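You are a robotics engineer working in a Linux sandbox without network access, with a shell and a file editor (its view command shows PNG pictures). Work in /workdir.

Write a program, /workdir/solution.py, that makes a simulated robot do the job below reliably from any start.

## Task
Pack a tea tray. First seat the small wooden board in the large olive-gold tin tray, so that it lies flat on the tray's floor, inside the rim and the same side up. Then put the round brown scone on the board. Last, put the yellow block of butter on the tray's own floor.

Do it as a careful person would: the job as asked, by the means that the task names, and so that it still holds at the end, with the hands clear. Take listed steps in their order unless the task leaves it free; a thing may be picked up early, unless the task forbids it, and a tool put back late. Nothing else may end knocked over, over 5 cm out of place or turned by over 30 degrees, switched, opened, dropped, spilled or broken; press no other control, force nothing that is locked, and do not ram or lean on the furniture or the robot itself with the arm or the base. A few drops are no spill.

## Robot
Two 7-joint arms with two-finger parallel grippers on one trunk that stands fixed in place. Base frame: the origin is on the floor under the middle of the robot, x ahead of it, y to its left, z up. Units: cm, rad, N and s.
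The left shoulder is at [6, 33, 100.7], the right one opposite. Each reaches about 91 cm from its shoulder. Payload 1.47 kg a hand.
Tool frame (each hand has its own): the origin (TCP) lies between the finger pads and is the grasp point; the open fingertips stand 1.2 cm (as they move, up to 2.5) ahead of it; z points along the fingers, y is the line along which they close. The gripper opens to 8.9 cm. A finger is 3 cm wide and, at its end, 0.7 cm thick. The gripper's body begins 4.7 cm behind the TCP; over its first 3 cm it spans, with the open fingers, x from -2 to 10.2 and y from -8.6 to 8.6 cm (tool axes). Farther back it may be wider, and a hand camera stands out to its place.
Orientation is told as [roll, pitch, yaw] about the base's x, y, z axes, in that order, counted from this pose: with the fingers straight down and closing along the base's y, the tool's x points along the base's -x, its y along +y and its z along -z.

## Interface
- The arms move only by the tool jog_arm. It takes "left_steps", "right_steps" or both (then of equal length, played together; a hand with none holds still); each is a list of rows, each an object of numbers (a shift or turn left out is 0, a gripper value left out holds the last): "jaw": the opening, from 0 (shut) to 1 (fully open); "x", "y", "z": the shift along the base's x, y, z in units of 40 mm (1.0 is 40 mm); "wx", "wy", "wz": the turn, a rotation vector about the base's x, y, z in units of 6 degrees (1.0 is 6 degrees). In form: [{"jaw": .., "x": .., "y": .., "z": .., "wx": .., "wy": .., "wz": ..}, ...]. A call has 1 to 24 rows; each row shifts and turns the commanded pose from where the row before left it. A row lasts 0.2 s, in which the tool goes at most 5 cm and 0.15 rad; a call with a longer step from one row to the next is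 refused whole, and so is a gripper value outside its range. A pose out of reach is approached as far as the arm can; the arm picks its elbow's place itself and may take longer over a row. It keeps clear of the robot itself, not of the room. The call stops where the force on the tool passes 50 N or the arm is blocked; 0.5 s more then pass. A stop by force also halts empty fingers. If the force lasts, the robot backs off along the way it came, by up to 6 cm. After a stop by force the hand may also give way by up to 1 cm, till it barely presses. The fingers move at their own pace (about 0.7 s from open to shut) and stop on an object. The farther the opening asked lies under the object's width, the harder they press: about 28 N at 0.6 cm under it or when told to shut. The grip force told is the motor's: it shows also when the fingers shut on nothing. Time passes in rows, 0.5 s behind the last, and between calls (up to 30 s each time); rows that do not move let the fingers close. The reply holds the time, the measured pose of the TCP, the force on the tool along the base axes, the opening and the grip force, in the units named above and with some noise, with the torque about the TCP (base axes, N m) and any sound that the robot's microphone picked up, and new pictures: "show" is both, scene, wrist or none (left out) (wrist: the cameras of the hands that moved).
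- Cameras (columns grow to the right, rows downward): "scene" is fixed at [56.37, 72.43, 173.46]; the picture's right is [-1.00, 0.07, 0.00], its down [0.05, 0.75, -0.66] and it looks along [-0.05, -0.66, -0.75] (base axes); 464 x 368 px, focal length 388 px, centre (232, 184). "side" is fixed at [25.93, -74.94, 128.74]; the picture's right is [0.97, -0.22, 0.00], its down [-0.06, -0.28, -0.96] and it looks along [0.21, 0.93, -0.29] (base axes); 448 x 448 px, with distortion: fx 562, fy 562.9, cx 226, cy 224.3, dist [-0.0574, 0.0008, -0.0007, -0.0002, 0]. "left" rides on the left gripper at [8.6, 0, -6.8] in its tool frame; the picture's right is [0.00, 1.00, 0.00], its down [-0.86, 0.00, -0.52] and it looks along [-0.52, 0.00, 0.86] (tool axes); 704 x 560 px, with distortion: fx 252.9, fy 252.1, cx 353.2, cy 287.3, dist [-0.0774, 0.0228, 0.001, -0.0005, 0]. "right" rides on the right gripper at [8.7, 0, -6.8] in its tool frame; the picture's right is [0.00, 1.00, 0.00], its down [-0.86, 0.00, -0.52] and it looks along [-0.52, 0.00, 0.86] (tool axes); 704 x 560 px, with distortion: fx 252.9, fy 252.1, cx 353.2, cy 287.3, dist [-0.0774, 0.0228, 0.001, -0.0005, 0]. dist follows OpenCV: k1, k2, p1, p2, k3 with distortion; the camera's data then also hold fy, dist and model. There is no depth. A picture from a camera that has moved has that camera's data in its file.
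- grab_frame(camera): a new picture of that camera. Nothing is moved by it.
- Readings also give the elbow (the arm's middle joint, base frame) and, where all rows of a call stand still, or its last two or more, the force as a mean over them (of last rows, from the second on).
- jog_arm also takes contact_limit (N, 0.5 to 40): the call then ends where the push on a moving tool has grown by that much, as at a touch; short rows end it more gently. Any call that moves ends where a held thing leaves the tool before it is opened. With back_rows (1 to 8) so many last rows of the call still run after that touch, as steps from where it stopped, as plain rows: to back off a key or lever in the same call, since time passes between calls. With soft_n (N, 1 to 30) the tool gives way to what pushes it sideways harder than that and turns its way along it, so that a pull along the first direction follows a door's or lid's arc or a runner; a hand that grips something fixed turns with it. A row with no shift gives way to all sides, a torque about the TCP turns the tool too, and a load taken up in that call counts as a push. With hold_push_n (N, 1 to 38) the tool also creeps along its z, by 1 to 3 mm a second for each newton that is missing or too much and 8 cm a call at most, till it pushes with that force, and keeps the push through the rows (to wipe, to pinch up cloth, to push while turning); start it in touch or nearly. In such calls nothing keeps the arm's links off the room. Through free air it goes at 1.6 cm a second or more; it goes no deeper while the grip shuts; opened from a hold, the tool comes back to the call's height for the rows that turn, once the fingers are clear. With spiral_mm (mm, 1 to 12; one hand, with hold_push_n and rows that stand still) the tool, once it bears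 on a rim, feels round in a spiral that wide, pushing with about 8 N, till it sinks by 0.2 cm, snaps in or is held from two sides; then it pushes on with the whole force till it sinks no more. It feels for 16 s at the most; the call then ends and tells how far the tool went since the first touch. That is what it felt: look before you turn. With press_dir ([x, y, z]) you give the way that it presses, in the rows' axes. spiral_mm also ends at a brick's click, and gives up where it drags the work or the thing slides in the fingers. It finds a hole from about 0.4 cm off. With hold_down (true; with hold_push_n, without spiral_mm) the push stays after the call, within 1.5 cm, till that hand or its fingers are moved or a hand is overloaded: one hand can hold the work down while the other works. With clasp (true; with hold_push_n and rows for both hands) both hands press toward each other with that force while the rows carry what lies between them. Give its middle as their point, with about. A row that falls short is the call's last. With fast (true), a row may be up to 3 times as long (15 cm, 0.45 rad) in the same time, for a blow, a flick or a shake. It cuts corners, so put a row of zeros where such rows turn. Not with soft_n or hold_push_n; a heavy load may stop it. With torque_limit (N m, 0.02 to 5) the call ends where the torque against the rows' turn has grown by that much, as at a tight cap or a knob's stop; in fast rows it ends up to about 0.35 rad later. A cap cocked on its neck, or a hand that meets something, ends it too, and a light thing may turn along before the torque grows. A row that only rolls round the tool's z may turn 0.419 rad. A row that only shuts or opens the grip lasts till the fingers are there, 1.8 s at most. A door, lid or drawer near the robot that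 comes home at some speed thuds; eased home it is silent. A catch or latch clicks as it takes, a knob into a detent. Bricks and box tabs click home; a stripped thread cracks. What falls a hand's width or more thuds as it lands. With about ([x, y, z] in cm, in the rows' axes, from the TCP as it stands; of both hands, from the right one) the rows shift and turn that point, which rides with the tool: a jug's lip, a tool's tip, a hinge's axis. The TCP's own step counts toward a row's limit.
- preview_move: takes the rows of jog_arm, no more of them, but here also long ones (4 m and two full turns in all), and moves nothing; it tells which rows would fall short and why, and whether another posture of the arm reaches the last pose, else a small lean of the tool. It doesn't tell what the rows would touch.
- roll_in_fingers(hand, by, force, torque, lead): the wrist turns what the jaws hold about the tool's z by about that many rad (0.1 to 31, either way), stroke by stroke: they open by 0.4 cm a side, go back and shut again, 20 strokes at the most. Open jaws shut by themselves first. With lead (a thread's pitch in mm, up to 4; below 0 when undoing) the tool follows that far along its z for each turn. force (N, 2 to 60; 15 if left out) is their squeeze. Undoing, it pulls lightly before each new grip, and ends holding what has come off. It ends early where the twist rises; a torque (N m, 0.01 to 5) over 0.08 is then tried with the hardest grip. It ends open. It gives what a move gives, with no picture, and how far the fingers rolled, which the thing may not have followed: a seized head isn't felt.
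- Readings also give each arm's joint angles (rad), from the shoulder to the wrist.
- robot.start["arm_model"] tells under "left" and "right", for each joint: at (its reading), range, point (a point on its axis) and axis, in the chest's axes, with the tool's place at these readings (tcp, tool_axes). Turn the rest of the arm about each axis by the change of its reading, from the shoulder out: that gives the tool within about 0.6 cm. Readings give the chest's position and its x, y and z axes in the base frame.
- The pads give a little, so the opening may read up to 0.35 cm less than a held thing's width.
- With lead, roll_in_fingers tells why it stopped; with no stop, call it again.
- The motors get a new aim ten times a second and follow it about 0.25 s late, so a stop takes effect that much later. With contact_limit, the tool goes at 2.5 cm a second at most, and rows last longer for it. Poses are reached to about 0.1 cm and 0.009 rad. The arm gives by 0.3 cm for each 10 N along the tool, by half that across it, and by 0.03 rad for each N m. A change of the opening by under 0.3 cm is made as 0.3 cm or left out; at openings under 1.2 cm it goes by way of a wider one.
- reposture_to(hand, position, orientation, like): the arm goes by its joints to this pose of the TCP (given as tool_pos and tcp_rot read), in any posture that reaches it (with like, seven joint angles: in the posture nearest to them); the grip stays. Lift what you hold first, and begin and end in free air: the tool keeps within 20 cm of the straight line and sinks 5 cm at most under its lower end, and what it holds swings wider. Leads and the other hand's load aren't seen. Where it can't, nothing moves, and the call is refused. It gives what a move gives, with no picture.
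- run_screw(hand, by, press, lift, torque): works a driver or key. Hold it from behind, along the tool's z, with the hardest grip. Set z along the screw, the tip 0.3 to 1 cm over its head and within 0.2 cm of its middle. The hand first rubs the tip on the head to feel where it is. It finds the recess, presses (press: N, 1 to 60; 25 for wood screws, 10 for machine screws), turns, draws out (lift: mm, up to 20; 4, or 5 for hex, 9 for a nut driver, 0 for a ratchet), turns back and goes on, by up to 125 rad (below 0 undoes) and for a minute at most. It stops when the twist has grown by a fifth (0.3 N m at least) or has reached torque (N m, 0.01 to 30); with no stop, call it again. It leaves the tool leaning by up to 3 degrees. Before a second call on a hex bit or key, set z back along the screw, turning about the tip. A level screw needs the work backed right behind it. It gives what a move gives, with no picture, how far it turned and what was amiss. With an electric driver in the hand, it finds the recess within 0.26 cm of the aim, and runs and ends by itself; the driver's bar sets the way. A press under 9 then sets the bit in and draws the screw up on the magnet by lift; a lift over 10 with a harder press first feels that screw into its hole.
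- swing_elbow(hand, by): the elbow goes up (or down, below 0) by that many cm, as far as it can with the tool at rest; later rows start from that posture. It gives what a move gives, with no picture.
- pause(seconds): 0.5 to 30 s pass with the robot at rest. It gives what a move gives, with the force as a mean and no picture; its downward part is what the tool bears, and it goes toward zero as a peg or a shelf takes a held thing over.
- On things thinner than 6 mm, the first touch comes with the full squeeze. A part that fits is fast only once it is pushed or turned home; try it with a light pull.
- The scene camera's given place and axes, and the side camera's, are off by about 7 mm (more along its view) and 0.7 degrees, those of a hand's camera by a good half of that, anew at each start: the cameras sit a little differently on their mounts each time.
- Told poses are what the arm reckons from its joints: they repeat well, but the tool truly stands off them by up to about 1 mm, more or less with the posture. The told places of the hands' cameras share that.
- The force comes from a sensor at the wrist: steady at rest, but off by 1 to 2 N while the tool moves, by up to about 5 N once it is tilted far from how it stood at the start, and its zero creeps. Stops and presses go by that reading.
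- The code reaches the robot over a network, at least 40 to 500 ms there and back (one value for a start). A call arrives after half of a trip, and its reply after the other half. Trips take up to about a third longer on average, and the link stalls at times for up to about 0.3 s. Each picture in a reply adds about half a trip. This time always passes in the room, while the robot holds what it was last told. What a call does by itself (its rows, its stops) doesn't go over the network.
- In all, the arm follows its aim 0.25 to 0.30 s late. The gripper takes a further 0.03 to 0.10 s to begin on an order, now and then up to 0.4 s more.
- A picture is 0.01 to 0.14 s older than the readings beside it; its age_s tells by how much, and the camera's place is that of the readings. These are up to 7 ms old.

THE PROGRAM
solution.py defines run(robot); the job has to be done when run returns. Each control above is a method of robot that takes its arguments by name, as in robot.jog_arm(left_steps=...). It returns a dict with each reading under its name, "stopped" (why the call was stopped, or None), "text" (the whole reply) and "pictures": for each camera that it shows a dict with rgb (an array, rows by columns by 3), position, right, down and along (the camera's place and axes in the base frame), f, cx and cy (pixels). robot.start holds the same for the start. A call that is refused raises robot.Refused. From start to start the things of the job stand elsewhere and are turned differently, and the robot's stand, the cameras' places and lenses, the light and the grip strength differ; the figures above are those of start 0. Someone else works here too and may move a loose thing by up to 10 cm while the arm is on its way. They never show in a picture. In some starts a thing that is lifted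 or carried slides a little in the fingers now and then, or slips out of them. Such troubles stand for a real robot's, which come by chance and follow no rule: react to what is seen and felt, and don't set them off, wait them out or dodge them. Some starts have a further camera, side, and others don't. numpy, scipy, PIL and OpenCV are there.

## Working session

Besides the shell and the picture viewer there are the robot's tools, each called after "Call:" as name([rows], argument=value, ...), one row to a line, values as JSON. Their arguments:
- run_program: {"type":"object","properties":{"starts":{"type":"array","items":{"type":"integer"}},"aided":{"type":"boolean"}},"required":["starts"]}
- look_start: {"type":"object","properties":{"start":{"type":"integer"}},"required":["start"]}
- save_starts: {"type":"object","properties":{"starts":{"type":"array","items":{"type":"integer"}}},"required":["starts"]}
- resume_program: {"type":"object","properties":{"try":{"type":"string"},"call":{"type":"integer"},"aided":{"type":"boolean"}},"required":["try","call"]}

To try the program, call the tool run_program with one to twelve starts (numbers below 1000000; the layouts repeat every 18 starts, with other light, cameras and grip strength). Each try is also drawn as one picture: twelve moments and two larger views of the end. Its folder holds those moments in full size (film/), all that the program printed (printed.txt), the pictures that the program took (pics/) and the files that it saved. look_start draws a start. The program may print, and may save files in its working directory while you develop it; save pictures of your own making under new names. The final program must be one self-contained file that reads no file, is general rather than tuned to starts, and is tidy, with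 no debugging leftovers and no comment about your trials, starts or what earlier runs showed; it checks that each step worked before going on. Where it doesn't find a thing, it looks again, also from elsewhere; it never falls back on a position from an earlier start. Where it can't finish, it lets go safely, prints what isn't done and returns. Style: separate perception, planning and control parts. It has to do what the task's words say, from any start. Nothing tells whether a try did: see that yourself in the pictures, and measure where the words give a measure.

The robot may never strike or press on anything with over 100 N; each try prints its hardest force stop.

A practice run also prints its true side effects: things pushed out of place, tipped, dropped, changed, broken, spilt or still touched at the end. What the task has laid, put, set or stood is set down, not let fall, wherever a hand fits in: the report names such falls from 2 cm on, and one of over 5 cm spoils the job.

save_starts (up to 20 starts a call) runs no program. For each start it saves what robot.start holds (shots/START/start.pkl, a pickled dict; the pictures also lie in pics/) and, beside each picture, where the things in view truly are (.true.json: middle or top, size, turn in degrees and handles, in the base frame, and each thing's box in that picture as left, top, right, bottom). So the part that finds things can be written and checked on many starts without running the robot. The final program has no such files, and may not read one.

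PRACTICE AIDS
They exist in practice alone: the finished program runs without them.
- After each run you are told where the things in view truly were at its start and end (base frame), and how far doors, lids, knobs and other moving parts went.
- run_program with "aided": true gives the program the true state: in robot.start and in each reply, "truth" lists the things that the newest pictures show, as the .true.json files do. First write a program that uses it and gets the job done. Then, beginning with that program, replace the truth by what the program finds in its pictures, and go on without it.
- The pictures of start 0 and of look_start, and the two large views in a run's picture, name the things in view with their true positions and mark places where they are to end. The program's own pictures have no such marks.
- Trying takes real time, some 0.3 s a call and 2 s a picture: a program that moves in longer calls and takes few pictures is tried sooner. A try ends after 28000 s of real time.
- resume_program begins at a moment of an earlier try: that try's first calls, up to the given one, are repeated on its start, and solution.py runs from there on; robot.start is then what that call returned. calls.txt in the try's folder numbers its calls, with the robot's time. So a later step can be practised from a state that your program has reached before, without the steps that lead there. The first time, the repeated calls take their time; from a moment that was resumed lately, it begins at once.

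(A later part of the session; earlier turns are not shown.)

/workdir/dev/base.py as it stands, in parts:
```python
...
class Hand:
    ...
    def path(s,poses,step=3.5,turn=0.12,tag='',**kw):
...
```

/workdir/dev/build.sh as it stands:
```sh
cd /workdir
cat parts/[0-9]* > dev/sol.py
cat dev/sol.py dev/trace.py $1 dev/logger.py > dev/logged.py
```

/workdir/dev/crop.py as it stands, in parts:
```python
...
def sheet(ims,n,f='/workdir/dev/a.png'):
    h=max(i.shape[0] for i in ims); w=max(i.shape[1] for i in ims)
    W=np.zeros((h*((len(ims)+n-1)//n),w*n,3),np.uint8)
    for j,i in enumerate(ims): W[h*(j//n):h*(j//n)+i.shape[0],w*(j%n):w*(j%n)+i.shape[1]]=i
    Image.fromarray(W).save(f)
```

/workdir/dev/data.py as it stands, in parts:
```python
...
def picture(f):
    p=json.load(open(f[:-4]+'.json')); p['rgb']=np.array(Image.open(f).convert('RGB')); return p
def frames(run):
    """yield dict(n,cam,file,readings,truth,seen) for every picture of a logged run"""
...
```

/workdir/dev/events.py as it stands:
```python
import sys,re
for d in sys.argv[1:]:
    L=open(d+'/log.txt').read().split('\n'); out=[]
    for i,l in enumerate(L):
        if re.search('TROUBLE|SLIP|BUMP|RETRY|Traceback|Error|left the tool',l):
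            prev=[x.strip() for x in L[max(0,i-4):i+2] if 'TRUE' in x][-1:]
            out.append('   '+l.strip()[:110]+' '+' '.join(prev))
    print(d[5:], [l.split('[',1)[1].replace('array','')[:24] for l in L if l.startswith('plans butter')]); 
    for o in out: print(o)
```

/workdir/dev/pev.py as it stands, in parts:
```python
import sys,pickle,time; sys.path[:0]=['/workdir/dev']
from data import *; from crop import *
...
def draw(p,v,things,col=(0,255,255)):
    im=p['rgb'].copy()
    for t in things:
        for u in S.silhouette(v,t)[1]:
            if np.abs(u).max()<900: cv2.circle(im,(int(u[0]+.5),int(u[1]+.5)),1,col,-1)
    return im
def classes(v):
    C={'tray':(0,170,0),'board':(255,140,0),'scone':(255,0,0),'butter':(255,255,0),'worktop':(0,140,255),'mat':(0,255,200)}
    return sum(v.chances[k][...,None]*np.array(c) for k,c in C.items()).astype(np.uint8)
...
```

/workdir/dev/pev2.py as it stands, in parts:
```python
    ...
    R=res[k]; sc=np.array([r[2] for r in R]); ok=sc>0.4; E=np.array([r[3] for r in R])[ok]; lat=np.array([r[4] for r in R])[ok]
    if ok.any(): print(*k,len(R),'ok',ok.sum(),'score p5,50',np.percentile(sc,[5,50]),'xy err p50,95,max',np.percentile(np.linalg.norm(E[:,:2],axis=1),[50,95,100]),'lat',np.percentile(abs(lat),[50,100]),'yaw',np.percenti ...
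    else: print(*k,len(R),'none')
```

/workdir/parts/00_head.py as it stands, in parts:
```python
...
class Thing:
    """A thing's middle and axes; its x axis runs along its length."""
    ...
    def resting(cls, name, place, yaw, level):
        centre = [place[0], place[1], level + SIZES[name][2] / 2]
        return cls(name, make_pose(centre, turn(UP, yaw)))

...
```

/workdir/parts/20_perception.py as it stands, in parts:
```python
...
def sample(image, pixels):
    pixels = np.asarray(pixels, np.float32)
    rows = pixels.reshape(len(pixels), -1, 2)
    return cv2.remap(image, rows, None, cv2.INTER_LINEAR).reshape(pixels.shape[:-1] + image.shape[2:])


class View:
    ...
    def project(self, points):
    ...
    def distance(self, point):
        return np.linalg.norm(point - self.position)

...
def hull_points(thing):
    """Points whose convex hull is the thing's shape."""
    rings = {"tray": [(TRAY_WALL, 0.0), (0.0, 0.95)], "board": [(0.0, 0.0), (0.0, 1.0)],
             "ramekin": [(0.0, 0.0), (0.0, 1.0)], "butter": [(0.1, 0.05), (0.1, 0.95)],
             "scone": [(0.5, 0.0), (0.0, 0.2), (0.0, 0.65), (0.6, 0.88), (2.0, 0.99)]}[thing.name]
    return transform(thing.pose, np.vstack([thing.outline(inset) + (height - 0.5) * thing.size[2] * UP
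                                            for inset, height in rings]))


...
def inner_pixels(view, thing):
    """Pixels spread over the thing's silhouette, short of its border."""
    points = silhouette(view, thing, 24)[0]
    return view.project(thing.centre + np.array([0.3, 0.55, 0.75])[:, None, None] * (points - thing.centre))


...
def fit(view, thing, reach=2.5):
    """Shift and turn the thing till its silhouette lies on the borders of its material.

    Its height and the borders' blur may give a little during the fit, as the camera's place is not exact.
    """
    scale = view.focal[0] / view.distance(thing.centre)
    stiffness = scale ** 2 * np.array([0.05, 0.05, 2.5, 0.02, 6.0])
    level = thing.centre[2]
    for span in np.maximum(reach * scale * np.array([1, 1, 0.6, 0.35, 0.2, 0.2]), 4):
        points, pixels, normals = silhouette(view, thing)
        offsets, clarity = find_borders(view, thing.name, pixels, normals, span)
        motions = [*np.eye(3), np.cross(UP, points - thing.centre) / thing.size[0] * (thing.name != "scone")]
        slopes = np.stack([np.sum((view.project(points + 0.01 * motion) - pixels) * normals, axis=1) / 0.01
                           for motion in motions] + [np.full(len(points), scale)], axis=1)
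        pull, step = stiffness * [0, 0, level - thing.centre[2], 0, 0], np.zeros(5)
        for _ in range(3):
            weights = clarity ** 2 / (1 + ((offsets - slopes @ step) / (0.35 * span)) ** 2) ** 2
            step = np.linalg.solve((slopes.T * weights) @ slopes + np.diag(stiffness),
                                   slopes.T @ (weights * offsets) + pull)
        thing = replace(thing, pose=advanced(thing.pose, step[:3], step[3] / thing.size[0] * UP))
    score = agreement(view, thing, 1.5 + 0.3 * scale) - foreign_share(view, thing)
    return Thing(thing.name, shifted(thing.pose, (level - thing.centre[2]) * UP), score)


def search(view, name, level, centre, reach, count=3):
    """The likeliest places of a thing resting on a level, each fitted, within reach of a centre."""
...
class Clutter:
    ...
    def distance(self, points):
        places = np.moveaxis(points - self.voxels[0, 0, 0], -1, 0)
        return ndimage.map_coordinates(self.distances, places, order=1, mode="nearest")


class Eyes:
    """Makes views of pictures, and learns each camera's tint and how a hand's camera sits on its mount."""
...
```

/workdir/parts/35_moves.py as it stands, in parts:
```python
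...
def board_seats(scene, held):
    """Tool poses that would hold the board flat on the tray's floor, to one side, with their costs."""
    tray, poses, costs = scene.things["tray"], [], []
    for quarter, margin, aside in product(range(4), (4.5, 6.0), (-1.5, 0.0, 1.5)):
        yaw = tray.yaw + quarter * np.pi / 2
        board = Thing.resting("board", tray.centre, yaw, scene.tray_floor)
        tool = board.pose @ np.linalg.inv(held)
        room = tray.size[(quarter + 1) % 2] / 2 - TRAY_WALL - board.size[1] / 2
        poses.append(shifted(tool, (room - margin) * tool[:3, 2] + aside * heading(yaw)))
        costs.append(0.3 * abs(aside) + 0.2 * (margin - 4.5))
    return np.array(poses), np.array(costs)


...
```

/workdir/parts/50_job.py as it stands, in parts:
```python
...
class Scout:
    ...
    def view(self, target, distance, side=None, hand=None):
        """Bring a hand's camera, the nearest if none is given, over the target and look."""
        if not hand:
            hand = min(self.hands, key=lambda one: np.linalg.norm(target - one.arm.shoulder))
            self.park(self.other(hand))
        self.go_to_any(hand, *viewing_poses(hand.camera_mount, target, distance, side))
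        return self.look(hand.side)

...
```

View /workdir/runs/013_start100/film.png

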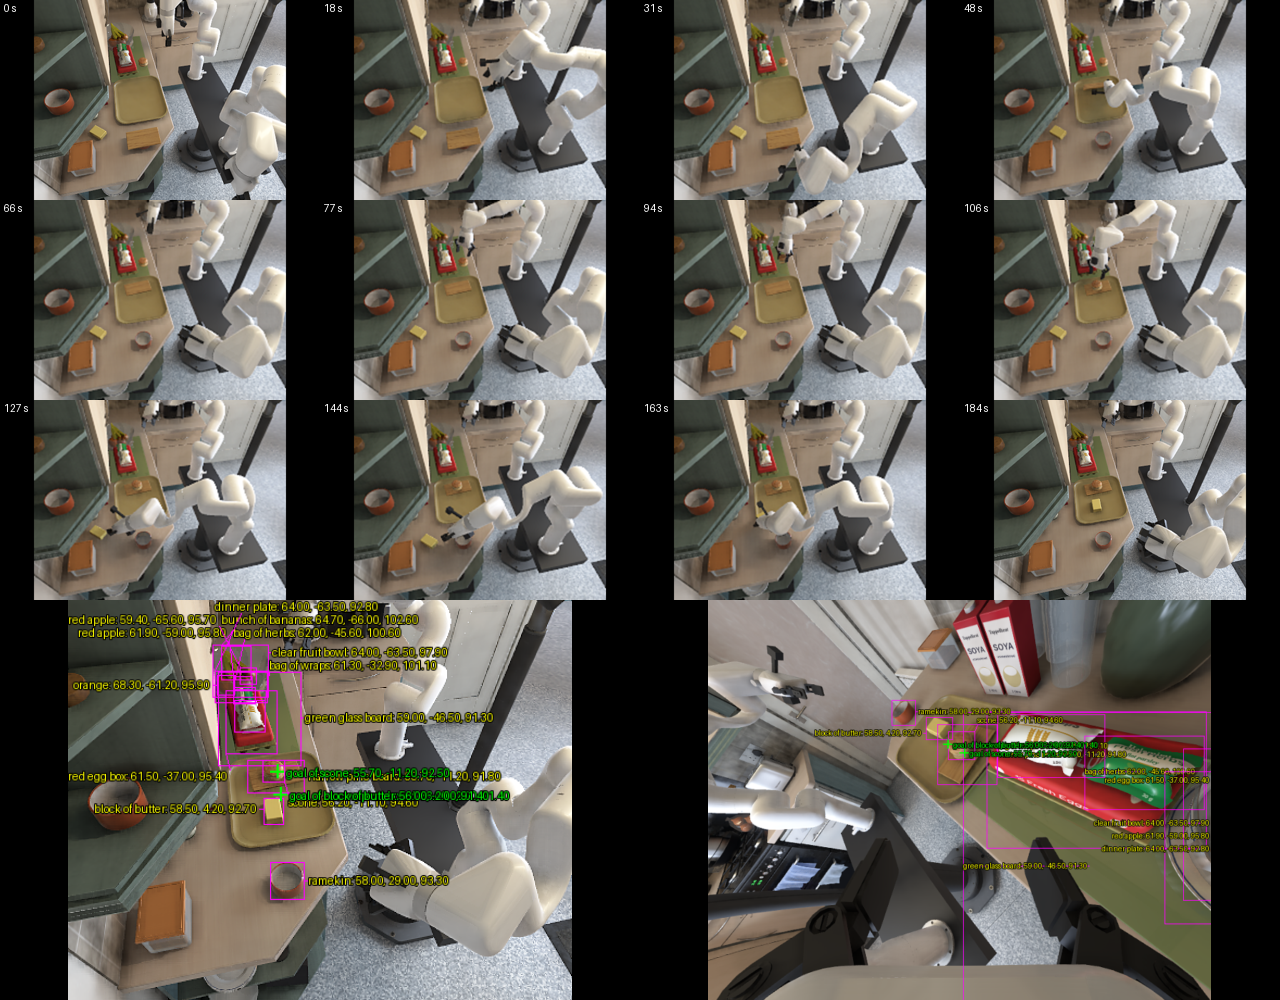

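```bash
cd /workdir; cp dev/sol.py dev/solution_unaided_v1.py; grep -v '^   ' runs/013_start100/log.txt | cut -c1-170; python3 dev/events.py runs/013_*; grep -hE 'RAISE|Trouble|recheck|review|cpu|packed|Not done' runs/013_start10[12]/log.txt | cut -c1-150
```

```text
locate tray tray [57.1 -1.  91.9] yaw 91 score 0.85
locate tray tray [55.4 -1.8 91.9] yaw 90 score 0.82
locate tray None
locate tray tray [55.8 -3.9 91.9] yaw 89 score 0.81
locate tray tray [55.4 -1.8 91.9] yaw 90 score 0.82
travel right [0.4 0.8 0.9 0.9] 0
travel right [0.7 0.8 0.8 0.9] 0
travel left [0.4 0.4 0.5 0.8] 0
locate tray tray [56.4 -1.6 91.9] yaw 90 score 0.99
locate tray tray [56.3 -1.5 91.9] yaw 90 score 0.93
locate board board [58.  29.2 95.9] yaw 1 score 0.96
locate scone scone [ 48.9 -34.7  94. ] yaw 0 score 0.93
locate butter butter [81.6 19.  92.4] yaw 139 score 0.96
find_edges (0, 39.3) (-46, 10.5)
travel left [0.1 0.2 0.2 0.2] 0
locate board board [57.9 29.2 95.9] yaw 0 score 0.96
plan_grasps board left [4.5 4.5 5.  6.1]
plan_grasps board right [18.3 18.3 18.4 21.1]
travel left [4.5 4.5 5.  6.1] 0
reach board left 3.4 0.8 [ 0.01 -0.96 -0.28] [1.   0.01 0.  ]
locate board board [58.7 30.  95.9] yaw -1 score 0.96
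plan_carry [51.1 32.8 99.4] [50.3 14.2 99.4] [49.5 -4.5 99.4] [49.6 -5.8 96.2]
locate tray tray [56.5 -2.1 91.9] yaw 90 score 0.72
run board ok
travel left [0.2 0.2 0.2 0.3] 1
locate tray tray [56.4 -1.8 91.9] yaw 90 score 0.91
locate board board [ 56.2 -10.9  91.8] yaw 6 score 0.99
review ('board', 1.6, 0.99)
travel left [0.6 0.6 0.6 0.6] 1
travel right [0.2 0.2 0.2 0.2] 0
locate scone scone [ 48.7 -34.3  94. ] yaw 0 score 0.92
plan_grasps scone left [2.7 2.9 2.9 3.1]
plan_grasps scone right [1.9 2.  2.  2. ]
travel right [1.9 2.  2.  2. ] 3
reach scone right 0.2 6.8 [ 0.24  0.24 -0.94] [-0.66 -0.66 -0.34]
recheck scone [ 48.1 -34.4  94. ] yaw 0 score 0.89 [-0.6  -0.14  0.  ]
recheck scone [ 48.1 -34.3  94. ] yaw 0 score 0.79 [-0.33 -0.3   0.  ]
recheck scone [ 48.2 -34.3  94. ] yaw 0 score 0.46 [-0.23 -0.23  0.  ]
plan_carry [ 48.2 -34.2  97.7] [ 47.4 -21.   97.7] [ 56.  -11.1  97.7] [ 56.  -11.1  95.1]
locate tray tray [56.5 -1.2 91.9] yaw 91 score 0.88
locate board board [ 56.2 -10.3  91.8] yaw 7 score 0.83
run scone ok
travel right [0.3 0.3 0.3 0.3] 3
locate tray tray [56.6 -1.8 91.9] yaw 90 score 0.94
locate board board [ 56.3 -11.   91.8] yaw 6 score 0.98
locate scone scone [ 56.7 -11.5  94.6] yaw 0 score 0.85
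review ('board', 1.4, 0.98) ('scone', 2.0, 0.85)
travel right [0.6 0.7 0.7 0.7] 0
travel left [1.5 1.5 1.5 1.7] 1
locate butter butter [81.8 18.7 92.4] yaw 138 score 0.98
plan_grasps butter left [5.1 5.1 5.2 5.3]
travel left [5.1 5.1 5.2 5.3] 0
reach butter left 2.1 5.0 [ 0.61 -0.47 -0.64] [ 0.44 -0.48  0.76]
recheck None None
RAISE run the butter has been moved
Trouble with putting the butter on the tray's floor: the butter has been moved.
travel left [1.3 1.3 1.4 1.4] 0
locate butter None
locate butter butter [76.7 26.2 92.4] yaw 138 score 0.92
travel left [1.2 1.2 1.3 1.3] 0
locate butter butter [76.  25.5 92.4] yaw 137 score 0.97
plan_grasps butter left [2.4 2.6 2.7 3.4]
travel left [2.4 2.6 2.7 3.4] 0
reach butter left 1.1 5.0 [ 0.56 -0.52 -0.64] [ 0.47 -0.43  0.77]
recheck butter [76.1 25.4 92.4] yaw 138 score 0.92 [ 0.01 -0.12  0.  ]
recheck butter [76.1 25.3 92.4] yaw 137 score 0.94 [ 0.06 -0.11  0.  ]
recheck butter [76.  25.3 92.4] yaw 138 score 0.54 [ 0.08 -0.14  0.  ]
plan_carry [75.6 25.8 97.1] [67.  15.3 97.1] [58.5  4.8 97.1] [58.5  4.8 94.5]
locate tray tray [56.4 -1.5 91.9] yaw 90 score 0.72
locate board board [ 56.2 -10.5  91.8] yaw 6 score 0.91
run butter ok
travel left [0.3 0.3 0.3 0.3] 0
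locate tray tray [56.4 -2.1 91.9] yaw 90 score 0.92
locate board board [ 56.2 -11.   91.8] yaw 6 score 0.96
locate scone scone [ 56.3 -11.1  94.6] yaw 0 score 0.73
locate butter butter [59.1  3.9 92.8] yaw 90 score 0.94
review ('board', 1.7, 0.96) ('scone', 2.4, 0.73) ('butter', 5.3, 0.94)
travel left [0.5 0.5 0.5 0.6] 2
The tray is packed.
cpu 41.91950012
013_start100 []
013_start101 []
   96 jog l t 196.2 [74.04, 36.12, 96.09] F [-0.1, -0.2, -0.5] w 4.89 g 2.4 stopped in row 3 (left hand): the hel 
013_start102 []
review ('board', 1.5, 1.0)
recheck scone [ 52.8 -37.   94. ] yaw 0 score 0.63 [-0.11  0.12  0.  ]
recheck scone [ 52.8 -36.9  94. ] yaw 0 score 0.53 [-0.07  0.16  0.  ]
recheck scone [ 52.9 -37.   94. ] yaw 0 score 1.00 same
review ('board', 1.5, 0.99) ('scone', 1.9, 0.91)
recheck None None
RAISE run the butter has been moved
Trouble with putting the butter on the tray's floor: the butter has been moved.
recheck butter [74.1 36.2 92.4] yaw 86 score 1.00 [ 0.1  -0.48  0.  ]
recheck butter [74.  36.3 92.4] yaw 85 score 0.97 [-0.06 -0.45  0.  ]
recheck butter [74.  36.3 92.4] yaw 85 score 0.94 [-0.05 -0.45  0.  ]
review ('board', 1.5, 0.98) ('scone', 1.9, 0.8) ('butter', 5.3, 0.0)
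The tray is packed.
cpu 43.473068052
RAISE travel reposture_to was refused: it found no way there; nothing moved
review ('board', 3.0, 0.99)
recheck scone [55. 13. 94.] yaw 0 score 0.93 [0.07 0.26 0.  ]
recheck scone [55.  13.1 94. ] yaw 0 score 0.93 [0.02 0.32 0.  ]
recheck scone [55.  12.8 94. ] yaw 0 score 1.00 same
review ('board', 3.0, 1.0) ('scone', 2.1, 0.91)
recheck butter [20.6 79.6 92.4] yaw 25 score 1.00 [-0.05 -0.03  0.  ]
recheck butter [20.6 79.5 92.4] yaw 25 score 1.00 [-0.06 -0.07  0.  ]
recheck butter [20.6 79.5 92.4] yaw 25 score 0.90 [-0.08 -0.02  0.  ]
review ('board', 3.0, 1.0) ('scone', 2.2, 0.87) ('butter', 4.2, 0.42)
The tray is packed.
cpu 30.840108707
```

```bash
cd /workdir; cat > dev/dbg.py <<'E'
import sys; sys.path[:0]=['/workdir/dev']
from pev import *
ims=[]
def cut(im,u,r):
    P=cv2.copyMakeBorder(im,r,r,r,r,0); return cv2.resize(P[u[1]:u[1]+2*r,u[0]:u[0]+2*r],(320,320))
for run,c,yaw,tc in (('013_start101',(60.6,9.7),-125,(59.8,3.5,91)),('013_start102',(32.0,47.6),135,(37.5,41.7,91))):
    eyes=S.Eyes(); F=[f for f in frames('/workdir/runs/'+run)]
    V=[eyes.view(f['cam'],picture(f['file']),np.array(tc)) for f in F]
    t=S.Thing.resting('butter',c,np.radians(yaw),91.4)
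    for f,v in list(zip(F,V))[-2:]:
        d=v.distance(t.centre); u=v.project(t.centre).astype(int); R=int(253/d*8)
        r=S.fit(v,t,1.5); print(f['file'][-14:],d,r.score, eyes.tints[f['cam']], np.median(S.sample(v.hues,S.inner_pixels(v,t)).reshape(-1,2),axis=0)-eyes.tints[f['cam']])
        p=picture(f['file'])
        ims+=[cut(draw(p,v,[r]),u,R),cut(classes(v),u,R)]
sheet(ims,4)
E
python3 dev/dbg.py
```

```text
s/135_left.png 35.25525350922894 0.16155774970426925 [0.14 0.47] [-0.03  0.11]
s/138_left.png 27.559448470533663 0.4991230671085438 [0.14 0.47] [-0.04  0.1 ]
/110_right.png 76.01821998994463 0.5477567069993411 [0.19 0.48] [-0.    0.11]
s/118_left.png 35.55338426619564 0.41221792485547604 [0.21 0.51] [-0.03  0.13]
```

View /workdir/dev/a.png

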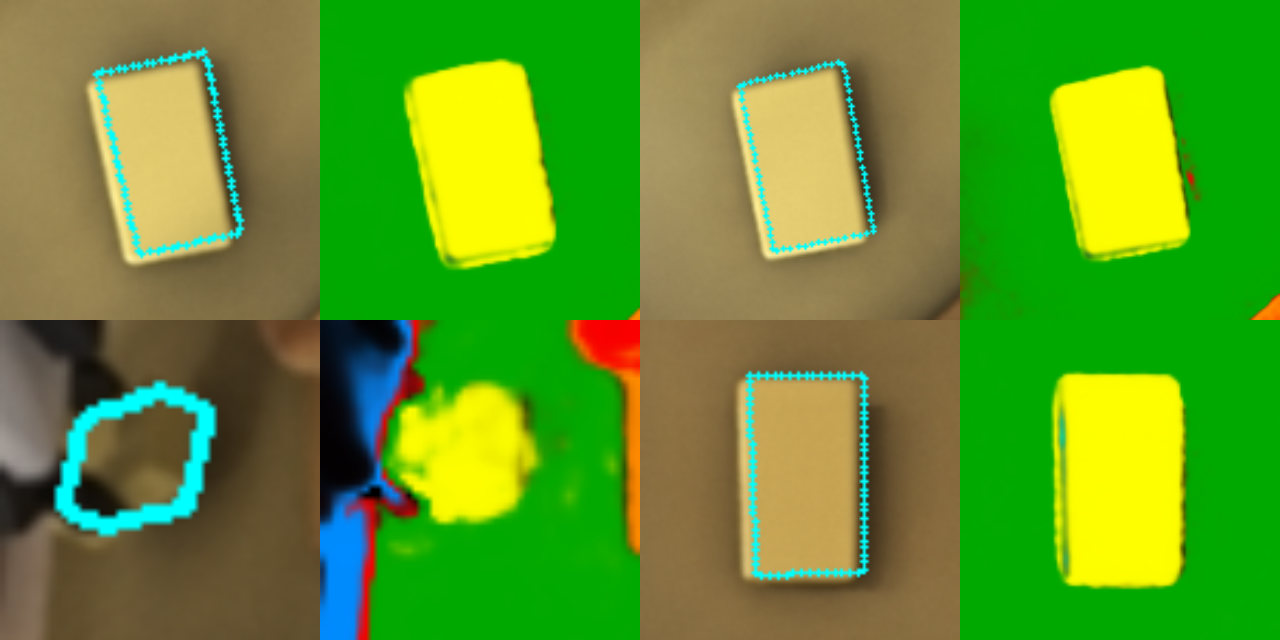

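```bash
cd /workdir; python3 - <<'E'
s=open('parts/20_perception.py').read()
s=s.replace('"butter": [(0.1, 0.05), (0.1, 0.95)]','"butter": [(-0.1, 0.05), (-0.1, 0.95)]')
s=s.replace("/ (0.35 * span)) ** 2) ** 2","/ (2 + 0.3 * span)) ** 2) ** 2")
open('parts/20_perception.py','w').write(s)
E
sh dev/build.sh; python3 dev/dbg.py;  python3 dev/pev2.py | sed 's/score p5,50//; s/xy err p50,95,max/xy/' | grep -vE 'board (ent|ready|aside)|tray (ready|aside)'
```

```text
s/135_left.png 35.25525350922894 0.9742745652216952 [0.14 0.47] [-0.03  0.11]
s/138_left.png 27.559448470533663 0.9740393496007058 [0.14 0.47] [-0.03  0.1 ]
/110_right.png 76.01821998994463 0.592915263902202 [0.19 0.48] [0.   0.11]
s/118_left.png 35.55338426619564 0.9747100687547516 [0.21 0.51] [-0.03  0.13]
board after 49 ok 49  [0.86 0.99] xy [0.44 0.85 0.94] lat [0.26 0.7 ] yaw [0.28 1.38]
board close 20 ok 17  [-0.15  0.93] xy [0.42 0.7  0.77] lat [0.23 0.61] yaw [0.15 0.6 ]
board far 119 ok 117  [0.71 0.92] xy [0.67 1.44 5.33] lat [0.4  2.18] yaw [ 0.49 89.83]
board overview 28 ok 28  [0.62 0.95] xy [0.54 1.23 1.3 ] lat [0.45 1.3 ] yaw [0.23 3.28]
board scene 88 ok 82  [0.14 0.91] xy [1.7  3.44 3.62] lat [0.67 2.26] yaw [0.47 6.7 ]
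butter after 23 ok 21  [0.38 0.86] xy [0.53 0.88 1.39] lat [0.31 0.72] yaw [0.45 1.5 ]
butter aside 15 ok 9  [-1.   0.5] xy [0.38 0.59 0.6 ] lat [0.14 0.31] yaw [0.34 1.23]
butter close 18 ok 15  [0.14 0.86] xy [0.34 0.73 0.81] lat [0.24 0.56] yaw [0.43 1.07]
butter entered 29 ok 21  [-0.05  0.65] xy [0.34 0.65 0.77] lat [0.19 0.73] yaw [0.31 1.4 ]
butter far 131 ok 84  [-1.    0.72] xy [0.65 1.33 2.28] lat [0.35 1.82] yaw [ 0.87 68.5 ]
butter overview 27 ok 24  [0.28 0.78] xy [0.65 1.12 1.43] lat [0.33 1.22] yaw [0.58 3.19]
butter ready 19 ok 18  [0.75 0.91] xy [0.37 0.7  0.71] lat [0.2  0.62] yaw [0.43 1.15]
butter scene 85 ok 66  [-1.    0.84] xy [1.19 3.25 4.07] lat [0.62 1.97] yaw [ 0.92 48.58]
scone after 48 ok 39  [0.14 0.81] xy [0.38 0.92 1.1 ] lat [0.19 0.8 ] yaw [0. 0.]
scone aside 37 ok 22  [-0.13  0.51] xy [0.56 1.04 1.15] lat [0.25 1.13] yaw [0. 0.]
scone close 17 ok 14  [-1.    0.99] xy [0.41 0.64 0.67] lat [0.22 0.61] yaw [0. 0.]
scone entered 24 ok 13  [-0.06  0.42] xy [0.49 1.29 1.34] lat [0.18 0.53] yaw [0. 0.]
scone far 126 ok 67  [-0.8   0.44] xy [ 0.72  9.02 14.02] lat [0.41 1.92] yaw [0. 0.]
scone overview 24 ok 24  [0.53 0.86] xy [0.56 1.12 1.94] lat [0.43 1.88] yaw [0. 0.]
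scone ready 18 ok 16  [0.13 0.76] xy [0.53 0.83 1.07] lat [0.28 0.58] yaw [0. 0.]
scone scene 83 ok 64  [-1.    0.75] xy [1.68 4.77 4.98] lat [0.63 2.83] yaw [0. 0.]
tray after 60 ok 42  [-1.    0.92] xy [0.45 0.91 0.92] lat [0.32 0.77] yaw [0.17 0.98]
tray far 78 ok 75  [0.54 0.88] xy [0.58 0.97 1.11] lat [0.32 0.9 ] yaw [0.23 0.96]
tray overview 28 ok 28  [0.96 0.99] xy [0.46 1.   1.01] lat [0.36 0.79] yaw [0.23 0.95]
tray scene 75 ok 70  [0.39 0.74] xy [1.63 2.96 3.1 ] lat [0.73 2.13] yaw [0.43 2.7 ]
```

```bash
cd /workdir; sed -i 's/"butter": \[(-0.1, 0.05), (-0.1, 0.95)\]/"butter": [(0.0, 0.05), (0.0, 0.95)]/' parts/20_perception.py; sed -i 's/product(range(4), (4.5, 6.0), (-1.5, 0.0, 1.5))/product(range(4), (6.0, 7.5), (-1.5, 0.0, 1.5))/; s/0.2 \* (margin - 4.5)/0.2 * (margin - 6.0)/' parts/35_moves.py; sh dev/build.sh; python3 dev/dbg.py;  python3 dev/pev2.py | sed 's/score p5,50//; s/xy err p50,95,max/xy/' | grep -E '^butter'; cp dev/logged.py solution.py
cat > dev/events.py <<'E'
import sys,re
for d in sys.argv[1:]:
    L=open(d+'/log.txt').read().split('\n'); out=[]
    for i,l in enumerate(L):
        if re.search('RAISE|Traceback|Error|left the tool|Not done|stays where|made out',l):
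            l=re.sub(r'stopped in row \d+ \(\w+ hand\): ','',l.strip())
            out.append('   '+l[:130])
    rv=[l for l in L if l.startswith('review')]
    worst=max([float(re.findall(r'\[ *([\d.]+|inf)',l)[0]) for l in L if l.startswith('travel')] or [0])
    print(d[5:], rv[-1][7:].replace("'",'') if rv else '-', 'worst plan',worst, ''.join(l.split()[2][0] for l in L if l.startswith('reach')))
    for o in out: print(o)
E
```

```text
s/135_left.png 35.25525350922894 0.9742974137889056 [0.14 0.47] [-0.03  0.11]
s/138_left.png 27.559448470533663 0.98655123385862 [0.14 0.47] [-0.03  0.1 ]
/110_right.png 76.01821998994463 0.6362474569380174 [0.19 0.48] [0.   0.11]
s/118_left.png 35.55338426619564 0.9997162381187081 [0.21 0.51] [-0.03  0.13]
butter after 23 ok 22  [0.46 0.88] xy [0.55 0.93 1.23] lat [0.33 0.76] yaw [0.41 1.45]
butter aside 15 ok 11  [-1.    0.66] xy [0.31 0.86 1.1 ] lat [0.17 0.78] yaw [0.4  1.57]
butter close 18 ok 16  [0.32 0.94] xy [0.38 0.73 0.84] lat [0.24 0.58] yaw [0.37 0.97]
butter entered 29 ok 26  [0.37 0.79] xy [0.44 0.67 0.74] lat [0.15 0.69] yaw [0.32 1.64]
butter far 131 ok 89  [-1.    0.76] xy [0.64 1.52 1.98] lat [0.37 1.6 ] yaw [ 0.85 69.32]
butter overview 27 ok 24  [0.37 0.81] xy [0.66 1.13 1.44] lat [0.31 1.23] yaw [0.46 3.01]
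butter ready 19 ok 18  [0.8  0.91] xy [0.37 0.68 0.71] lat [0.19 0.61] yaw [0.37 1.09]
butter scene 85 ok 68  [-1.    0.85] xy [1.19 3.24 4.11] lat [0.63 2.26] yaw [ 1.   49.09]
```

Call:
run_program(starts=[103,104,105,106,107,108,109,110,111,112,113,114])

```text
start 103: the program ran to its end; ended at 252 s after 133 calls; force stops 0; side effects: none; picture: runs/014_start103/film.png
truly, at the start (base frame, cm): narrow pine board middle [58.0, 29.0, 95.9], turned -90.0 degrees; tin tray top [56.0, -2.0, 91.4], turned 0.0 degrees; scone middle [48.3, -33.2, 94.0], turned -104.0 degrees; block of butter middle [69.8, 34.8, 92.3], turned -124.0 degrees; tin tray middle [56.0, -2.0, 91.9], turned 0.0 degrees; ramekin middle [58.0, 29.0, 93.3], turned -90.0 degrees; bag of wraps middle [61.2, -32.9, 101.1]
truly, at the end (base frame, cm): narrow pine board middle [56.0, -9.0, 91.8], turned -87.0 degrees; tin tray top [56.0, -2.0, 91.4], turned 0.0 degrees; scone middle [56.5, -8.9, 94.6], turned -66.0 degrees; block of butter middle [58.2, 6.4, 92.7], turned -151.0 degrees; bag of herbs middle [62.1, -45.3, 100.6]; bag of wraps middle [62.4, -32.5, 101.1]; red egg box middle [62.4, -36.6, 95.4], turned -91.0 degrees; green glass board middle [59.0, -46.5, 91.3], turned -90.0 degrees; ramekin middle [58.0, 29.0, 93.3], turned -90.0 degrees; red apple middle [61.9, -59.1, 95.8], turned 54.0 degrees; clear fruit bowl middle [64.0, -63.5, 97.9], turned -90.0 degrees; dinner plate middle [64.0, -63.5, 92.8], turned -90.0 degrees
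truly, parts that move: pan unit drawer slides from 0 (shut) to 370 (open) mm: 0 at the start, 0 to 0 on the way, 0 at the end; corner unit drawer slides from 0 (shut) to 370 (open) mm: 0 at the start, 0 to 0 on the way, 0 at the end

start 104: the program ran to its end; ended at 174 s after 96 calls; force stops 0; side effects: none; picture: runs/014_start104/film.png
truly, at the start (base frame, cm): narrow pine board middle [63.0, 34.0, 95.9], turned -90.0 degrees; tin tray top [61.0, 3.0, 91.4], turned 0.0 degrees; scone middle [53.4, -29.4, 94.0], turned 55.0 degrees; block of butter middle [87.7, 27.9, 92.3], turned -175.0 degrees; tin tray middle [61.0, 3.0, 91.9], turned 0.0 degrees; bag of wraps middle [66.3, -27.9, 101.1]; red egg box middle [66.5, -32.0, 95.4], turned -86.0 degrees
truly, at the end (base frame, cm): narrow pine board middle [60.3, -4.2, 91.8], turned -87.0 degrees; tin tray top [61.0, 3.0, 91.4], turned 0.0 degrees; scone middle [60.7, -4.5, 94.6], turned 86.0 degrees; block of butter middle [64.9, 8.7, 92.7], turned 180.0 degrees; bag of wraps middle [66.3, -27.9, 101.1]; bag of herbs middle [67.0, -40.6, 100.6]; red egg box middle [66.5, -32.0, 95.4], turned -86.0 degrees; ramekin middle [63.0, 34.0, 93.3], turned -90.0 degrees; green glass board middle [64.0, -41.5, 91.3], turned -90.0 degrees; red apple middle [66.9, -54.0, 95.8], turned 54.0 degrees; red apple middle [64.4, -60.6, 95.7], turned 125.0 degrees; bunch of bananas middle [69.7, -61.0, 102.6], turned -74.0 degrees; clear fruit bowl middle [69.0, -58.5, 97.9], turned -90.0 degrees; orange middle [73.3, -56.2, 95.9]; dinner plate middle [69.0, -58.5, 92.8], turned -90.0 degrees; tin tray middle [61.0, 3.0, 91.9], turned 0.0 degrees
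truly, parts that move: pan unit drawer slides from 0 (shut) to 370 (open) mm: 0 at the start, 0 to 0 on the way, 0 at the end; corner unit drawer slides from 0 (shut) to 370 (open) mm: 0 at the start, 0 to 0 on the way, 0 at the end

start 105: the program ran to its end; ended at 215 s after 95 calls; force stops 0; side effects: none; picture: runs/014_start105/film.png
truly, at the start (base frame, cm): narrow pine board middle [68.0, 34.0, 95.9], turned -90.0 degrees; tin tray top [66.0, 3.0, 91.4], turned 0.0 degrees; scone middle [57.7, -37.6, 94.0], turned 92.0 degrees; block of butter middle [81.6, 46.1, 92.3], turned -50.0 degrees; tin tray middle [66.0, 3.0, 91.9], turned 0.0 degrees; bag of wraps middle [71.3, -27.9, 101.1]
truly, at the end (base frame, cm): narrow pine board middle [65.7, -4.2, 91.8], turned -83.0 degrees; tin tray top [66.0, 3.0, 91.4], turned 0.0 degrees; scone middle [66.1, -4.4, 94.6], turned 92.0 degrees; block of butter middle [70.3, 11.0, 92.7], turned -90.0 degrees; bag of wraps middle [71.3, -27.9, 101.1]; bag of herbs middle [72.0, -40.6, 100.6]; red egg box middle [71.5, -32.0, 95.4], turned -86.0 degrees; ramekin middle [68.0, 34.0, 93.3], turned -90.0 degrees; green glass board middle [69.0, -41.5, 91.3], turned -90.0 degrees; red apple middle [71.9, -54.0, 95.8], turned 54.0 degrees; red apple middle [69.4, -60.6, 95.7], turned 125.0 degrees; clear fruit bowl middle [74.0, -58.5, 97.9], turned -90.0 degrees; bunch of bananas middle [74.7, -61.0, 102.6], turned -74.0 degrees
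truly, parts that move: pan unit drawer slides from 0 (shut) to 370 (open) mm: 0 at the start, 0 to 0 on the way, 0 at the end; corner unit drawer slides from 0 (shut) to 370 (open) mm: 0 at the start, 0 to 0 on the way, 0 at the end

start 106: the program ran to its end; ended at 186 s after 102 calls; force stops 0; side effects: none; picture: runs/014_start106/film.png
truly, at the start (base frame, cm): narrow pine board middle [58.0, 19.0, 95.9], turned -90.0 degrees; tin tray top [56.0, -12.0, 91.4], turned 0.0 degrees; scone middle [48.0, -38.7, 94.0], turned -175.0 degrees; block of butter middle [74.2, 23.3, 92.3], turned -74.0 degrees; tin tray middle [56.0, -12.0, 91.9], turned 0.0 degrees; ramekin middle [58.0, 19.0, 93.3], turned -90.0 degrees; bag of wraps middle [61.3, -42.9, 101.1]; soya carton middle [79.0, -14.5, 101.4], turned -82.0 degrees
truly, at the end (base frame, cm): narrow pine board middle [60.8, -12.8, 91.8], turned 174.0 degrees; tin tray top [56.0, -12.0, 91.4], turned 0.0 degrees; scone middle [61.2, -12.9, 94.6], turned -136.0 degrees; block of butter middle [50.1, -1.7, 92.7], turned 0.0 degrees; ramekin middle [58.0, 19.0, 93.3], turned -90.0 degrees; bag of wraps middle [61.4, -42.9, 101.1]; bag of herbs middle [62.0, -55.6, 100.6]; red egg box middle [61.6, -46.9, 95.4], turned -87.0 degrees; green glass board middle [59.0, -56.5, 91.3], turned -90.0 degrees; red apple middle [61.9, -69.1, 95.8], turned 54.0 degrees; red apple middle [59.4, -75.6, 95.7], turned 125.0 degrees; bunch of bananas middle [64.7, -76.0, 102.6], turned -74.0 degrees; ramekin middle [85.0, 21.0, 134.1], turned -90.0 degrees; clear fruit bowl middle [64.0, -73.5, 97.9], turned -90.0 degrees
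truly, parts that move: pan unit drawer slides from 0 (shut) to 370 (open) mm: 0 at the start, 0 to 0 on the way, 0 at the end; corner unit drawer slides from 0 (shut) to 370 (open) mm: 0 at the start, 0 to 0 on the way, 0 at the end

start 107: the program ran to its end; ended at 218 s after 96 calls; force stops 0; side effects: none; picture: runs/014_start107/film.png
truly, at the start (base frame, cm): narrow pine board middle [58.0, 39.0, 95.9], turned -90.0 degrees; tin tray top [52.4, 13.3, 91.4], turned -3.0 degrees; scone middle [47.9, -31.0, 94.0], turned 8.0 degrees; block of butter middle [68.8, 46.4, 92.3], turned 133.0 degrees; tin tray middle [52.4, 13.3, 91.9], turned -3.0 degrees; bag of wraps middle [61.3, -22.9, 101.1]; ramekin middle [58.0, 39.0, 93.3], turned -90.0 degrees
truly, at the end (base frame, cm): narrow pine board middle [52.1, 6.2, 91.8], turned -91.0 degrees; tin tray top [52.4, 13.3, 91.4], turned -3.0 degrees; scone middle [52.6, 6.2, 94.6], turned 39.0 degrees; block of butter middle [57.5, 21.2, 92.7], turned 117.0 degrees; bag of herbs middle [62.0, -35.6, 100.6]; bag of wraps middle [61.3, -22.9, 101.1]; red egg box middle [61.5, -27.0, 95.4], turned -86.0 degrees; green glass board middle [59.0, -36.5, 91.3], turned -90.0 degrees; red apple middle [61.9, -49.0, 95.8], turned 54.0 degrees; bunch of bananas middle [64.7, -56.0, 102.6], turned -74.0 degrees; clear fruit bowl middle [64.0, -53.5, 97.9], turned -90.0 degrees; red apple middle [59.4, -55.6, 95.7], turned 125.0 degrees; orange middle [68.3, -51.2, 95.9]; dinner plate middle [64.0, -53.5, 92.8], turned -90.0 degrees; ramekin middle [58.0, 39.0, 93.3], turned -90.0 degrees; bag of greens middle [87.0, -26.0, 102.9], turned -90.0 degrees
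truly, parts that move: pan unit drawer slides from 0 (shut) to 370 (open) mm: 0 at the start, 0 to 0 on the way, 0 at the end; corner unit drawer slides from 0 (shut) to 370 (open) mm: 0 at the start, 0 to 0 on the way, 0 at the end

start 108: the program ran to its end; ended at 169 s after 98 calls; force stops 0; side effects: none; picture: runs/014_start108/film.png
truly, at the start (base frame, cm): narrow pine board middle [58.0, 39.0, 95.9], turned -90.0 degrees; tin tray top [53.4, 12.3, 91.4], turned -177.0 degrees; scone middle [47.8, -17.9, 94.0], turned 96.0 degrees; block of butter middle [76.9, 28.6, 92.3], turned 103.0 degrees; tin tray middle [53.4, 12.3, 91.9], turned -177.0 degrees; bag of wraps middle [61.2, -22.9, 101.1]; ramekin middle [58.0, 39.0, 93.3], turned -90.0 degrees
truly, at the end (base frame, cm): narrow pine board middle [53.7, 4.8, 91.8], turned -78.0 degrees; tin tray top [53.4, 12.3, 91.4], turned -177.0 degrees; scone middle [54.8, 4.7, 94.6], turned 129.0 degrees; block of butter middle [58.6, 20.3, 92.7], turned 93.0 degrees; bag of wraps middle [61.2, -22.9, 101.1]; bag of herbs middle [62.0, -35.6, 100.6]; red egg box middle [61.5, -27.0, 95.4], turned -86.0 degrees; green glass board middle [59.0, -36.5, 91.3], turned -90.0 degrees; red apple middle [61.9, -49.1, 95.8], turned 54.0 degrees; ramekin middle [58.0, 39.0, 93.3], turned -90.0 degrees; bunch of bananas middle [64.7, -56.0, 102.6], turned -74.0 degrees; red apple middle [59.4, -55.6, 95.7], turned 125.0 degrees; clear fruit bowl middle [64.0, -53.5, 97.9], turned -90.0 degrees; orange middle [68.3, -51.2, 95.9]; dinner plate middle [64.0, -53.5, 92.8], turned -90.0 degrees; red apple middle [65.9, -58.1, 95.7], turned -88.0 degrees
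truly, parts that move: pan unit drawer slides from 0 (shut) to 370 (open) mm: 0 at the start, 0 to 0 on the way, 0 at the end; corner unit drawer slides from 0 (shut) to 370 (open) mm: 0 at the start, 0 to 0 on the way, 0 at the end

start 109: the program ran to its end; ended at 338 s after 204 calls; force stops 0; side effects: none; picture: runs/014_start109/film.png
truly, at the start (base frame, cm): narrow pine board middle [58.0, 29.0, 95.9], turned -90.0 degrees; tin tray top [56.0, -2.0, 91.4], turned 0.0 degrees; scone middle [48.0, -26.5, 94.0], turned 170.0 degrees; block of butter middle [72.9, 24.8, 92.3], turned 17.0 degrees; ramekin middle [58.0, 29.0, 93.3], turned -90.0 degrees; tin tray middle [56.0, -2.0, 91.9], turned 0.0 degrees; bag of wraps middle [61.2, -32.9, 101.1]
truly, at the end (base frame, cm): narrow pine board middle [55.8, -9.5, 91.8], turned -80.0 degrees; tin tray top [56.0, -2.0, 91.4], turned 0.0 degrees; scone middle [55.8, -9.1, 94.6], turned -177.0 degrees; block of butter middle [59.6, 4.5, 92.7], turned 0.0 degrees; bag of herbs middle [62.0, -45.6, 100.6]; bag of wraps middle [61.2, -32.9, 101.1]; red egg box middle [61.5, -37.0, 95.4], turned -86.0 degrees; green glass board middle [59.0, -46.5, 91.3], turned -90.0 degrees; ramekin middle [58.0, 29.0, 93.3], turned -90.0 degrees; red apple middle [61.9, -59.1, 95.8], turned 54.0 degrees; bunch of bananas middle [64.7, -66.0, 102.6], turned -74.0 degrees; red apple middle [59.4, -65.6, 95.7], turned 125.0 degrees; clear fruit bowl middle [64.0, -63.5, 97.9], turned -90.0 degrees; orange middle [68.3, -61.2, 95.9]; dinner plate middle [64.0, -63.5, 92.8], turned -90.0 degrees
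truly, parts that move: tea cupboard left door turns from 0 (shut) to 100 (open) degrees: 0 at the start, 0 to 0 on the way, 0 at the end; corner unit drawer slides from 0 (shut) to 370 (open) mm: 0 at the start, 0 to 0 on the way, 0 at the end

start 110: the program ran to its end; ended at 176 s after 97 calls; force stops 0; side effects: none; picture: runs/014_start110/film.png
truly, at the start (base frame, cm): narrow pine board middle [58.0, 24.0, 95.9], turned -90.0 degrees; tin tray top [56.0, -7.0, 91.4], turned 0.0 degrees; scone middle [47.9, -35.5, 94.0], turned -90.0 degrees; block of butter middle [69.3, 20.5, 92.3], turned -43.0 degrees; tin tray middle [56.0, -7.0, 91.9], turned 0.0 degrees; bag of wraps middle [61.2, -37.9, 101.1]
truly, at the end (base frame, cm): narrow pine board middle [54.0, 0.4, 91.8], turned -97.0 degrees; tin tray top [56.0, -7.0, 91.4], turned 0.0 degrees; scone middle [54.1, 0.2, 94.6], turned -60.0 degrees; block of butter middle [61.9, -12.9, 92.7], turned -91.0 degrees; bag of wraps middle [61.2, -37.9, 101.1]; bag of herbs middle [62.0, -50.6, 100.6]; ramekin middle [58.0, 24.0, 93.3], turned -90.0 degrees; red egg box middle [61.5, -42.0, 95.4], turned -86.0 degrees; green glass board middle [59.0, -51.5, 91.3], turned -90.0 degrees; bunch of bananas middle [64.7, -71.0, 102.6], turned -74.0 degrees; clear fruit bowl middle [64.0, -68.5, 97.9], turned -90.0 degrees; orange middle [68.3, -66.2, 95.9]; dinner plate middle [64.0, -68.5, 92.8], turned -90.0 degrees; ramekin middle [85.0, 26.0, 134.1], turned -90.0 degrees
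truly, parts that move: pan unit drawer slides from 0 (shut) to 370 (open) mm: 0 at the start, 0 to 0 on the way, 0 at the end; corner unit drawer slides from 0 (shut) to 370 (open) mm: 0 at the start, 0 to 0 on the way, 0 at the end

start 111: the program ran to its end; ended at 200 s after 98 calls; force stops 0; side effects: none; picture: runs/014_start111/film.png
truly, at the start (base frame, cm): narrow pine board middle [58.0, 24.0, 95.9], turned -90.0 degrees; tin tray top [56.0, -4.5, 91.4], turned 3.0 degrees; scone middle [47.8, -30.1, 94.0], turned -96.0 degrees; block of butter middle [73.0, 23.5, 92.3], turned -153.0 degrees; ramekin middle [58.0, 24.0, 93.3], turned -90.0 degrees; tin tray middle [56.0, -4.5, 91.9], turned 3.0 degrees; bag of wraps middle [61.3, -37.9, 101.1]
truly, at the end (base frame, cm): narrow pine board middle [56.8, -11.2, 91.8], turned -83.0 degrees; tin tray top [56.0, -4.5, 91.4], turned 3.0 degrees; scone middle [57.0, -11.2, 94.6], turned -67.0 degrees; block of butter middle [60.0, 1.7, 92.7], turned -177.0 degrees; bag of wraps middle [61.3, -37.9, 101.1]; bag of herbs middle [62.0, -50.6, 100.6]; red egg box middle [61.5, -42.0, 95.4], turned -86.0 degrees; green glass board middle [59.0, -51.5, 91.3], turned -90.0 degrees; ramekin middle [58.0, 24.0, 93.3], turned -90.0 degrees; red apple middle [61.9, -64.0, 95.8], turned 54.0 degrees; bunch of bananas middle [64.7, -71.0, 102.6], turned -74.0 degrees; red apple middle [59.4, -70.6, 95.7], turned 125.0 degrees; clear fruit bowl middle [64.0, -68.5, 97.9], turned -90.0 degrees; orange middle [68.3, -66.2, 95.9]; dinner plate middle [64.0, -68.5, 92.8], turned -90.0 degrees; red apple middle [65.9, -73.1, 95.7], turned -88.0 degrees

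start 112: the program ran to its end; ended at 196 s after 97 calls; force stops 0; side effects: none; picture: runs/014_start112/film.png
truly, at the start (base frame, cm): narrow pine board middle [63.0, 34.0, 95.9], turned -90.0 degrees; tin tray top [61.0, 3.0, 91.4], turned 0.0 degrees; scone middle [52.9, -35.1, 94.0], turned 94.0 degrees; block of butter middle [81.7, 36.3, 92.3], turned 111.0 degrees; tin tray middle [61.0, 3.0, 91.9], turned 0.0 degrees; bag of wraps middle [66.2, -27.9, 101.1]
truly, at the end (base frame, cm): narrow pine board middle [60.4, -4.0, 91.8], turned -84.0 degrees; tin tray top [61.0, 3.0, 91.4], turned 0.0 degrees; scone middle [60.9, -4.2, 94.6], turned 126.0 degrees; block of butter middle [67.0, 10.9, 92.7], turned 90.0 degrees; bag of wraps middle [66.2, -27.9, 101.1]; bag of herbs middle [67.0, -40.6, 100.6]; red egg box middle [66.5, -32.0, 95.4], turned -86.0 degrees; green glass board middle [64.0, -41.5, 91.3], turned -90.0 degrees; ramekin middle [63.0, 34.0, 93.3], turned -90.0 degrees; red apple middle [66.9, -54.0, 95.8], turned 54.0 degrees; bunch of bananas middle [69.7, -61.0, 102.6], turned -74.0 degrees; clear fruit bowl middle [69.0, -58.5, 97.9], turned -90.0 degrees; red apple middle [64.4, -60.6, 95.7], turned 125.0 degrees; orange middle [73.3, -56.2, 95.9]; dinner plate middle [69.0, -58.5, 92.8], turned -90.0 degrees; red apple middle [70.9, -63.1, 95.7], turned -88.0 degrees
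truly, parts that move: pan unit drawer slides from 0 (shut) to 370 (open) mm: 0 at the start, 0 to 0 on the way, 0 at the end; corner unit drawer slides from 0 (shut) to 370 (open) mm: 0 at the start, 0 to 0 on the way, 0 at the end

start 113: the program ran to its end; ended at 202 s after 98 calls; force stops 0; side effects: none; picture: runs/014_start113/film.png
truly, at the start (base frame, cm): narrow pine board middle [63.0, 24.0, 95.9], turned -90.0 degrees; tin tray top [61.0, -7.0, 91.4], turned 0.0 degrees; scone middle [53.0, -32.9, 94.0], turned 99.0 degrees; block of butter middle [87.2, 15.5, 92.3], turned 2.0 degrees; tin tray middle [61.0, -7.0, 91.9], turned 0.0 degrees; bag of wraps middle [66.2, -37.9, 101.1]
truly, at the end (base frame, cm): narrow pine board middle [60.7, -13.7, 91.8], turned -85.0 degrees; tin tray top [61.0, -7.0, 91.4], turned 0.0 degrees; scone middle [61.1, -13.8, 94.6], turned 114.0 degrees; block of butter middle [65.0, 0.8, 92.7], turned -30.0 degrees; bag of wraps middle [66.2, -37.9, 101.1]; bag of herbs middle [67.0, -50.6, 100.6]; ramekin middle [63.0, 24.0, 93.3], turned -90.0 degrees; red egg box middle [66.5, -42.0, 95.4], turned -86.0 degrees; green glass board middle [64.0, -51.5, 91.3], turned -90.0 degrees; red apple middle [66.9, -64.1, 95.8], turned 54.0 degrees; red apple middle [64.4, -70.6, 95.7], turned 125.0 degrees; bunch of bananas middle [69.7, -71.0, 102.6], turned -74.0 degrees; clear fruit bowl middle [69.0, -68.5, 97.9], turned -90.0 degrees; dinner plate middle [69.0, -68.5, 92.8], turned -90.0 degrees
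truly, parts that move: pan unit drawer slides from 0 (shut) to 370 (open) mm: 0 at the start, 0 to 0 on the way, 0 at the end; corner unit drawer slides from 0 (shut) to 370 (open) mm: 0 at the start, 0 to 0 on the way, 0 at the end

start 114: the program ran to its end; ended at 269 s after 155 calls; force stops 0; side effects: none; picture: runs/014_start114/film.png
truly, at the start (base frame, cm): narrow pine board middle [58.0, 29.0, 95.9], turned -90.0 degrees; tin tray top [54.2, 1.0, 91.4], turned 97.0 degrees; scone middle [48.7, -29.9, 94.0], turned -19.0 degrees; block of butter middle [71.4, 25.1, 92.3], turned -89.0 degrees; tin tray middle [54.2, 1.0, 91.9], turned 97.0 degrees; ramekin middle [58.0, 29.0, 93.3], turned -90.0 degrees; bag of wraps middle [61.2, -32.9, 101.1]; red egg box middle [61.5, -37.0, 95.4], turned -86.0 degrees
truly, at the end (base frame, cm): narrow pine board middle [54.5, -3.4, 91.8], turned -75.0 degrees; tin tray top [54.2, 1.0, 91.4], turned 97.0 degrees; scone middle [54.9, -3.3, 94.6], turned 10.0 degrees; block of butter middle [59.6, 9.6, 92.7], turned -173.0 degrees; bag of herbs middle [62.0, -45.6, 100.6]; bag of wraps middle [61.2, -33.0, 101.1]; red egg box middle [61.5, -37.0, 95.4], turned -86.0 degrees; green glass board middle [59.0, -46.5, 91.3], turned -90.0 degrees; ramekin middle [58.0, 29.0, 93.3], turned -90.0 degrees; red apple middle [61.9, -59.1, 95.8], turned 54.0 degrees; bunch of bananas middle [64.7, -66.0, 102.6], turned -74.0 degrees; red apple middle [59.4, -65.6, 95.7], turned 125.0 degrees; clear fruit bowl middle [64.0, -63.5, 97.9], turned -90.0 degrees; orange middle [68.3, -61.3, 95.9]; dinner plate middle [64.0, -63.5, 92.8], turned -90.0 degrees
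truly, parts that move: pan unit drawer slides from 0 (shut) to 370 (open) mm: 0 at the start, 0 to 0 on the way, 0 at the end; corner unit drawer slides from 0 (shut) to 370 (open) mm: 0 at the start, 0 to 0 on the way, 0 at the end; tea cupboard left door turns from 0 (shut) to 100 (open) degrees: 0 at the start, 0 to 0 on the way, 0 at the end
```

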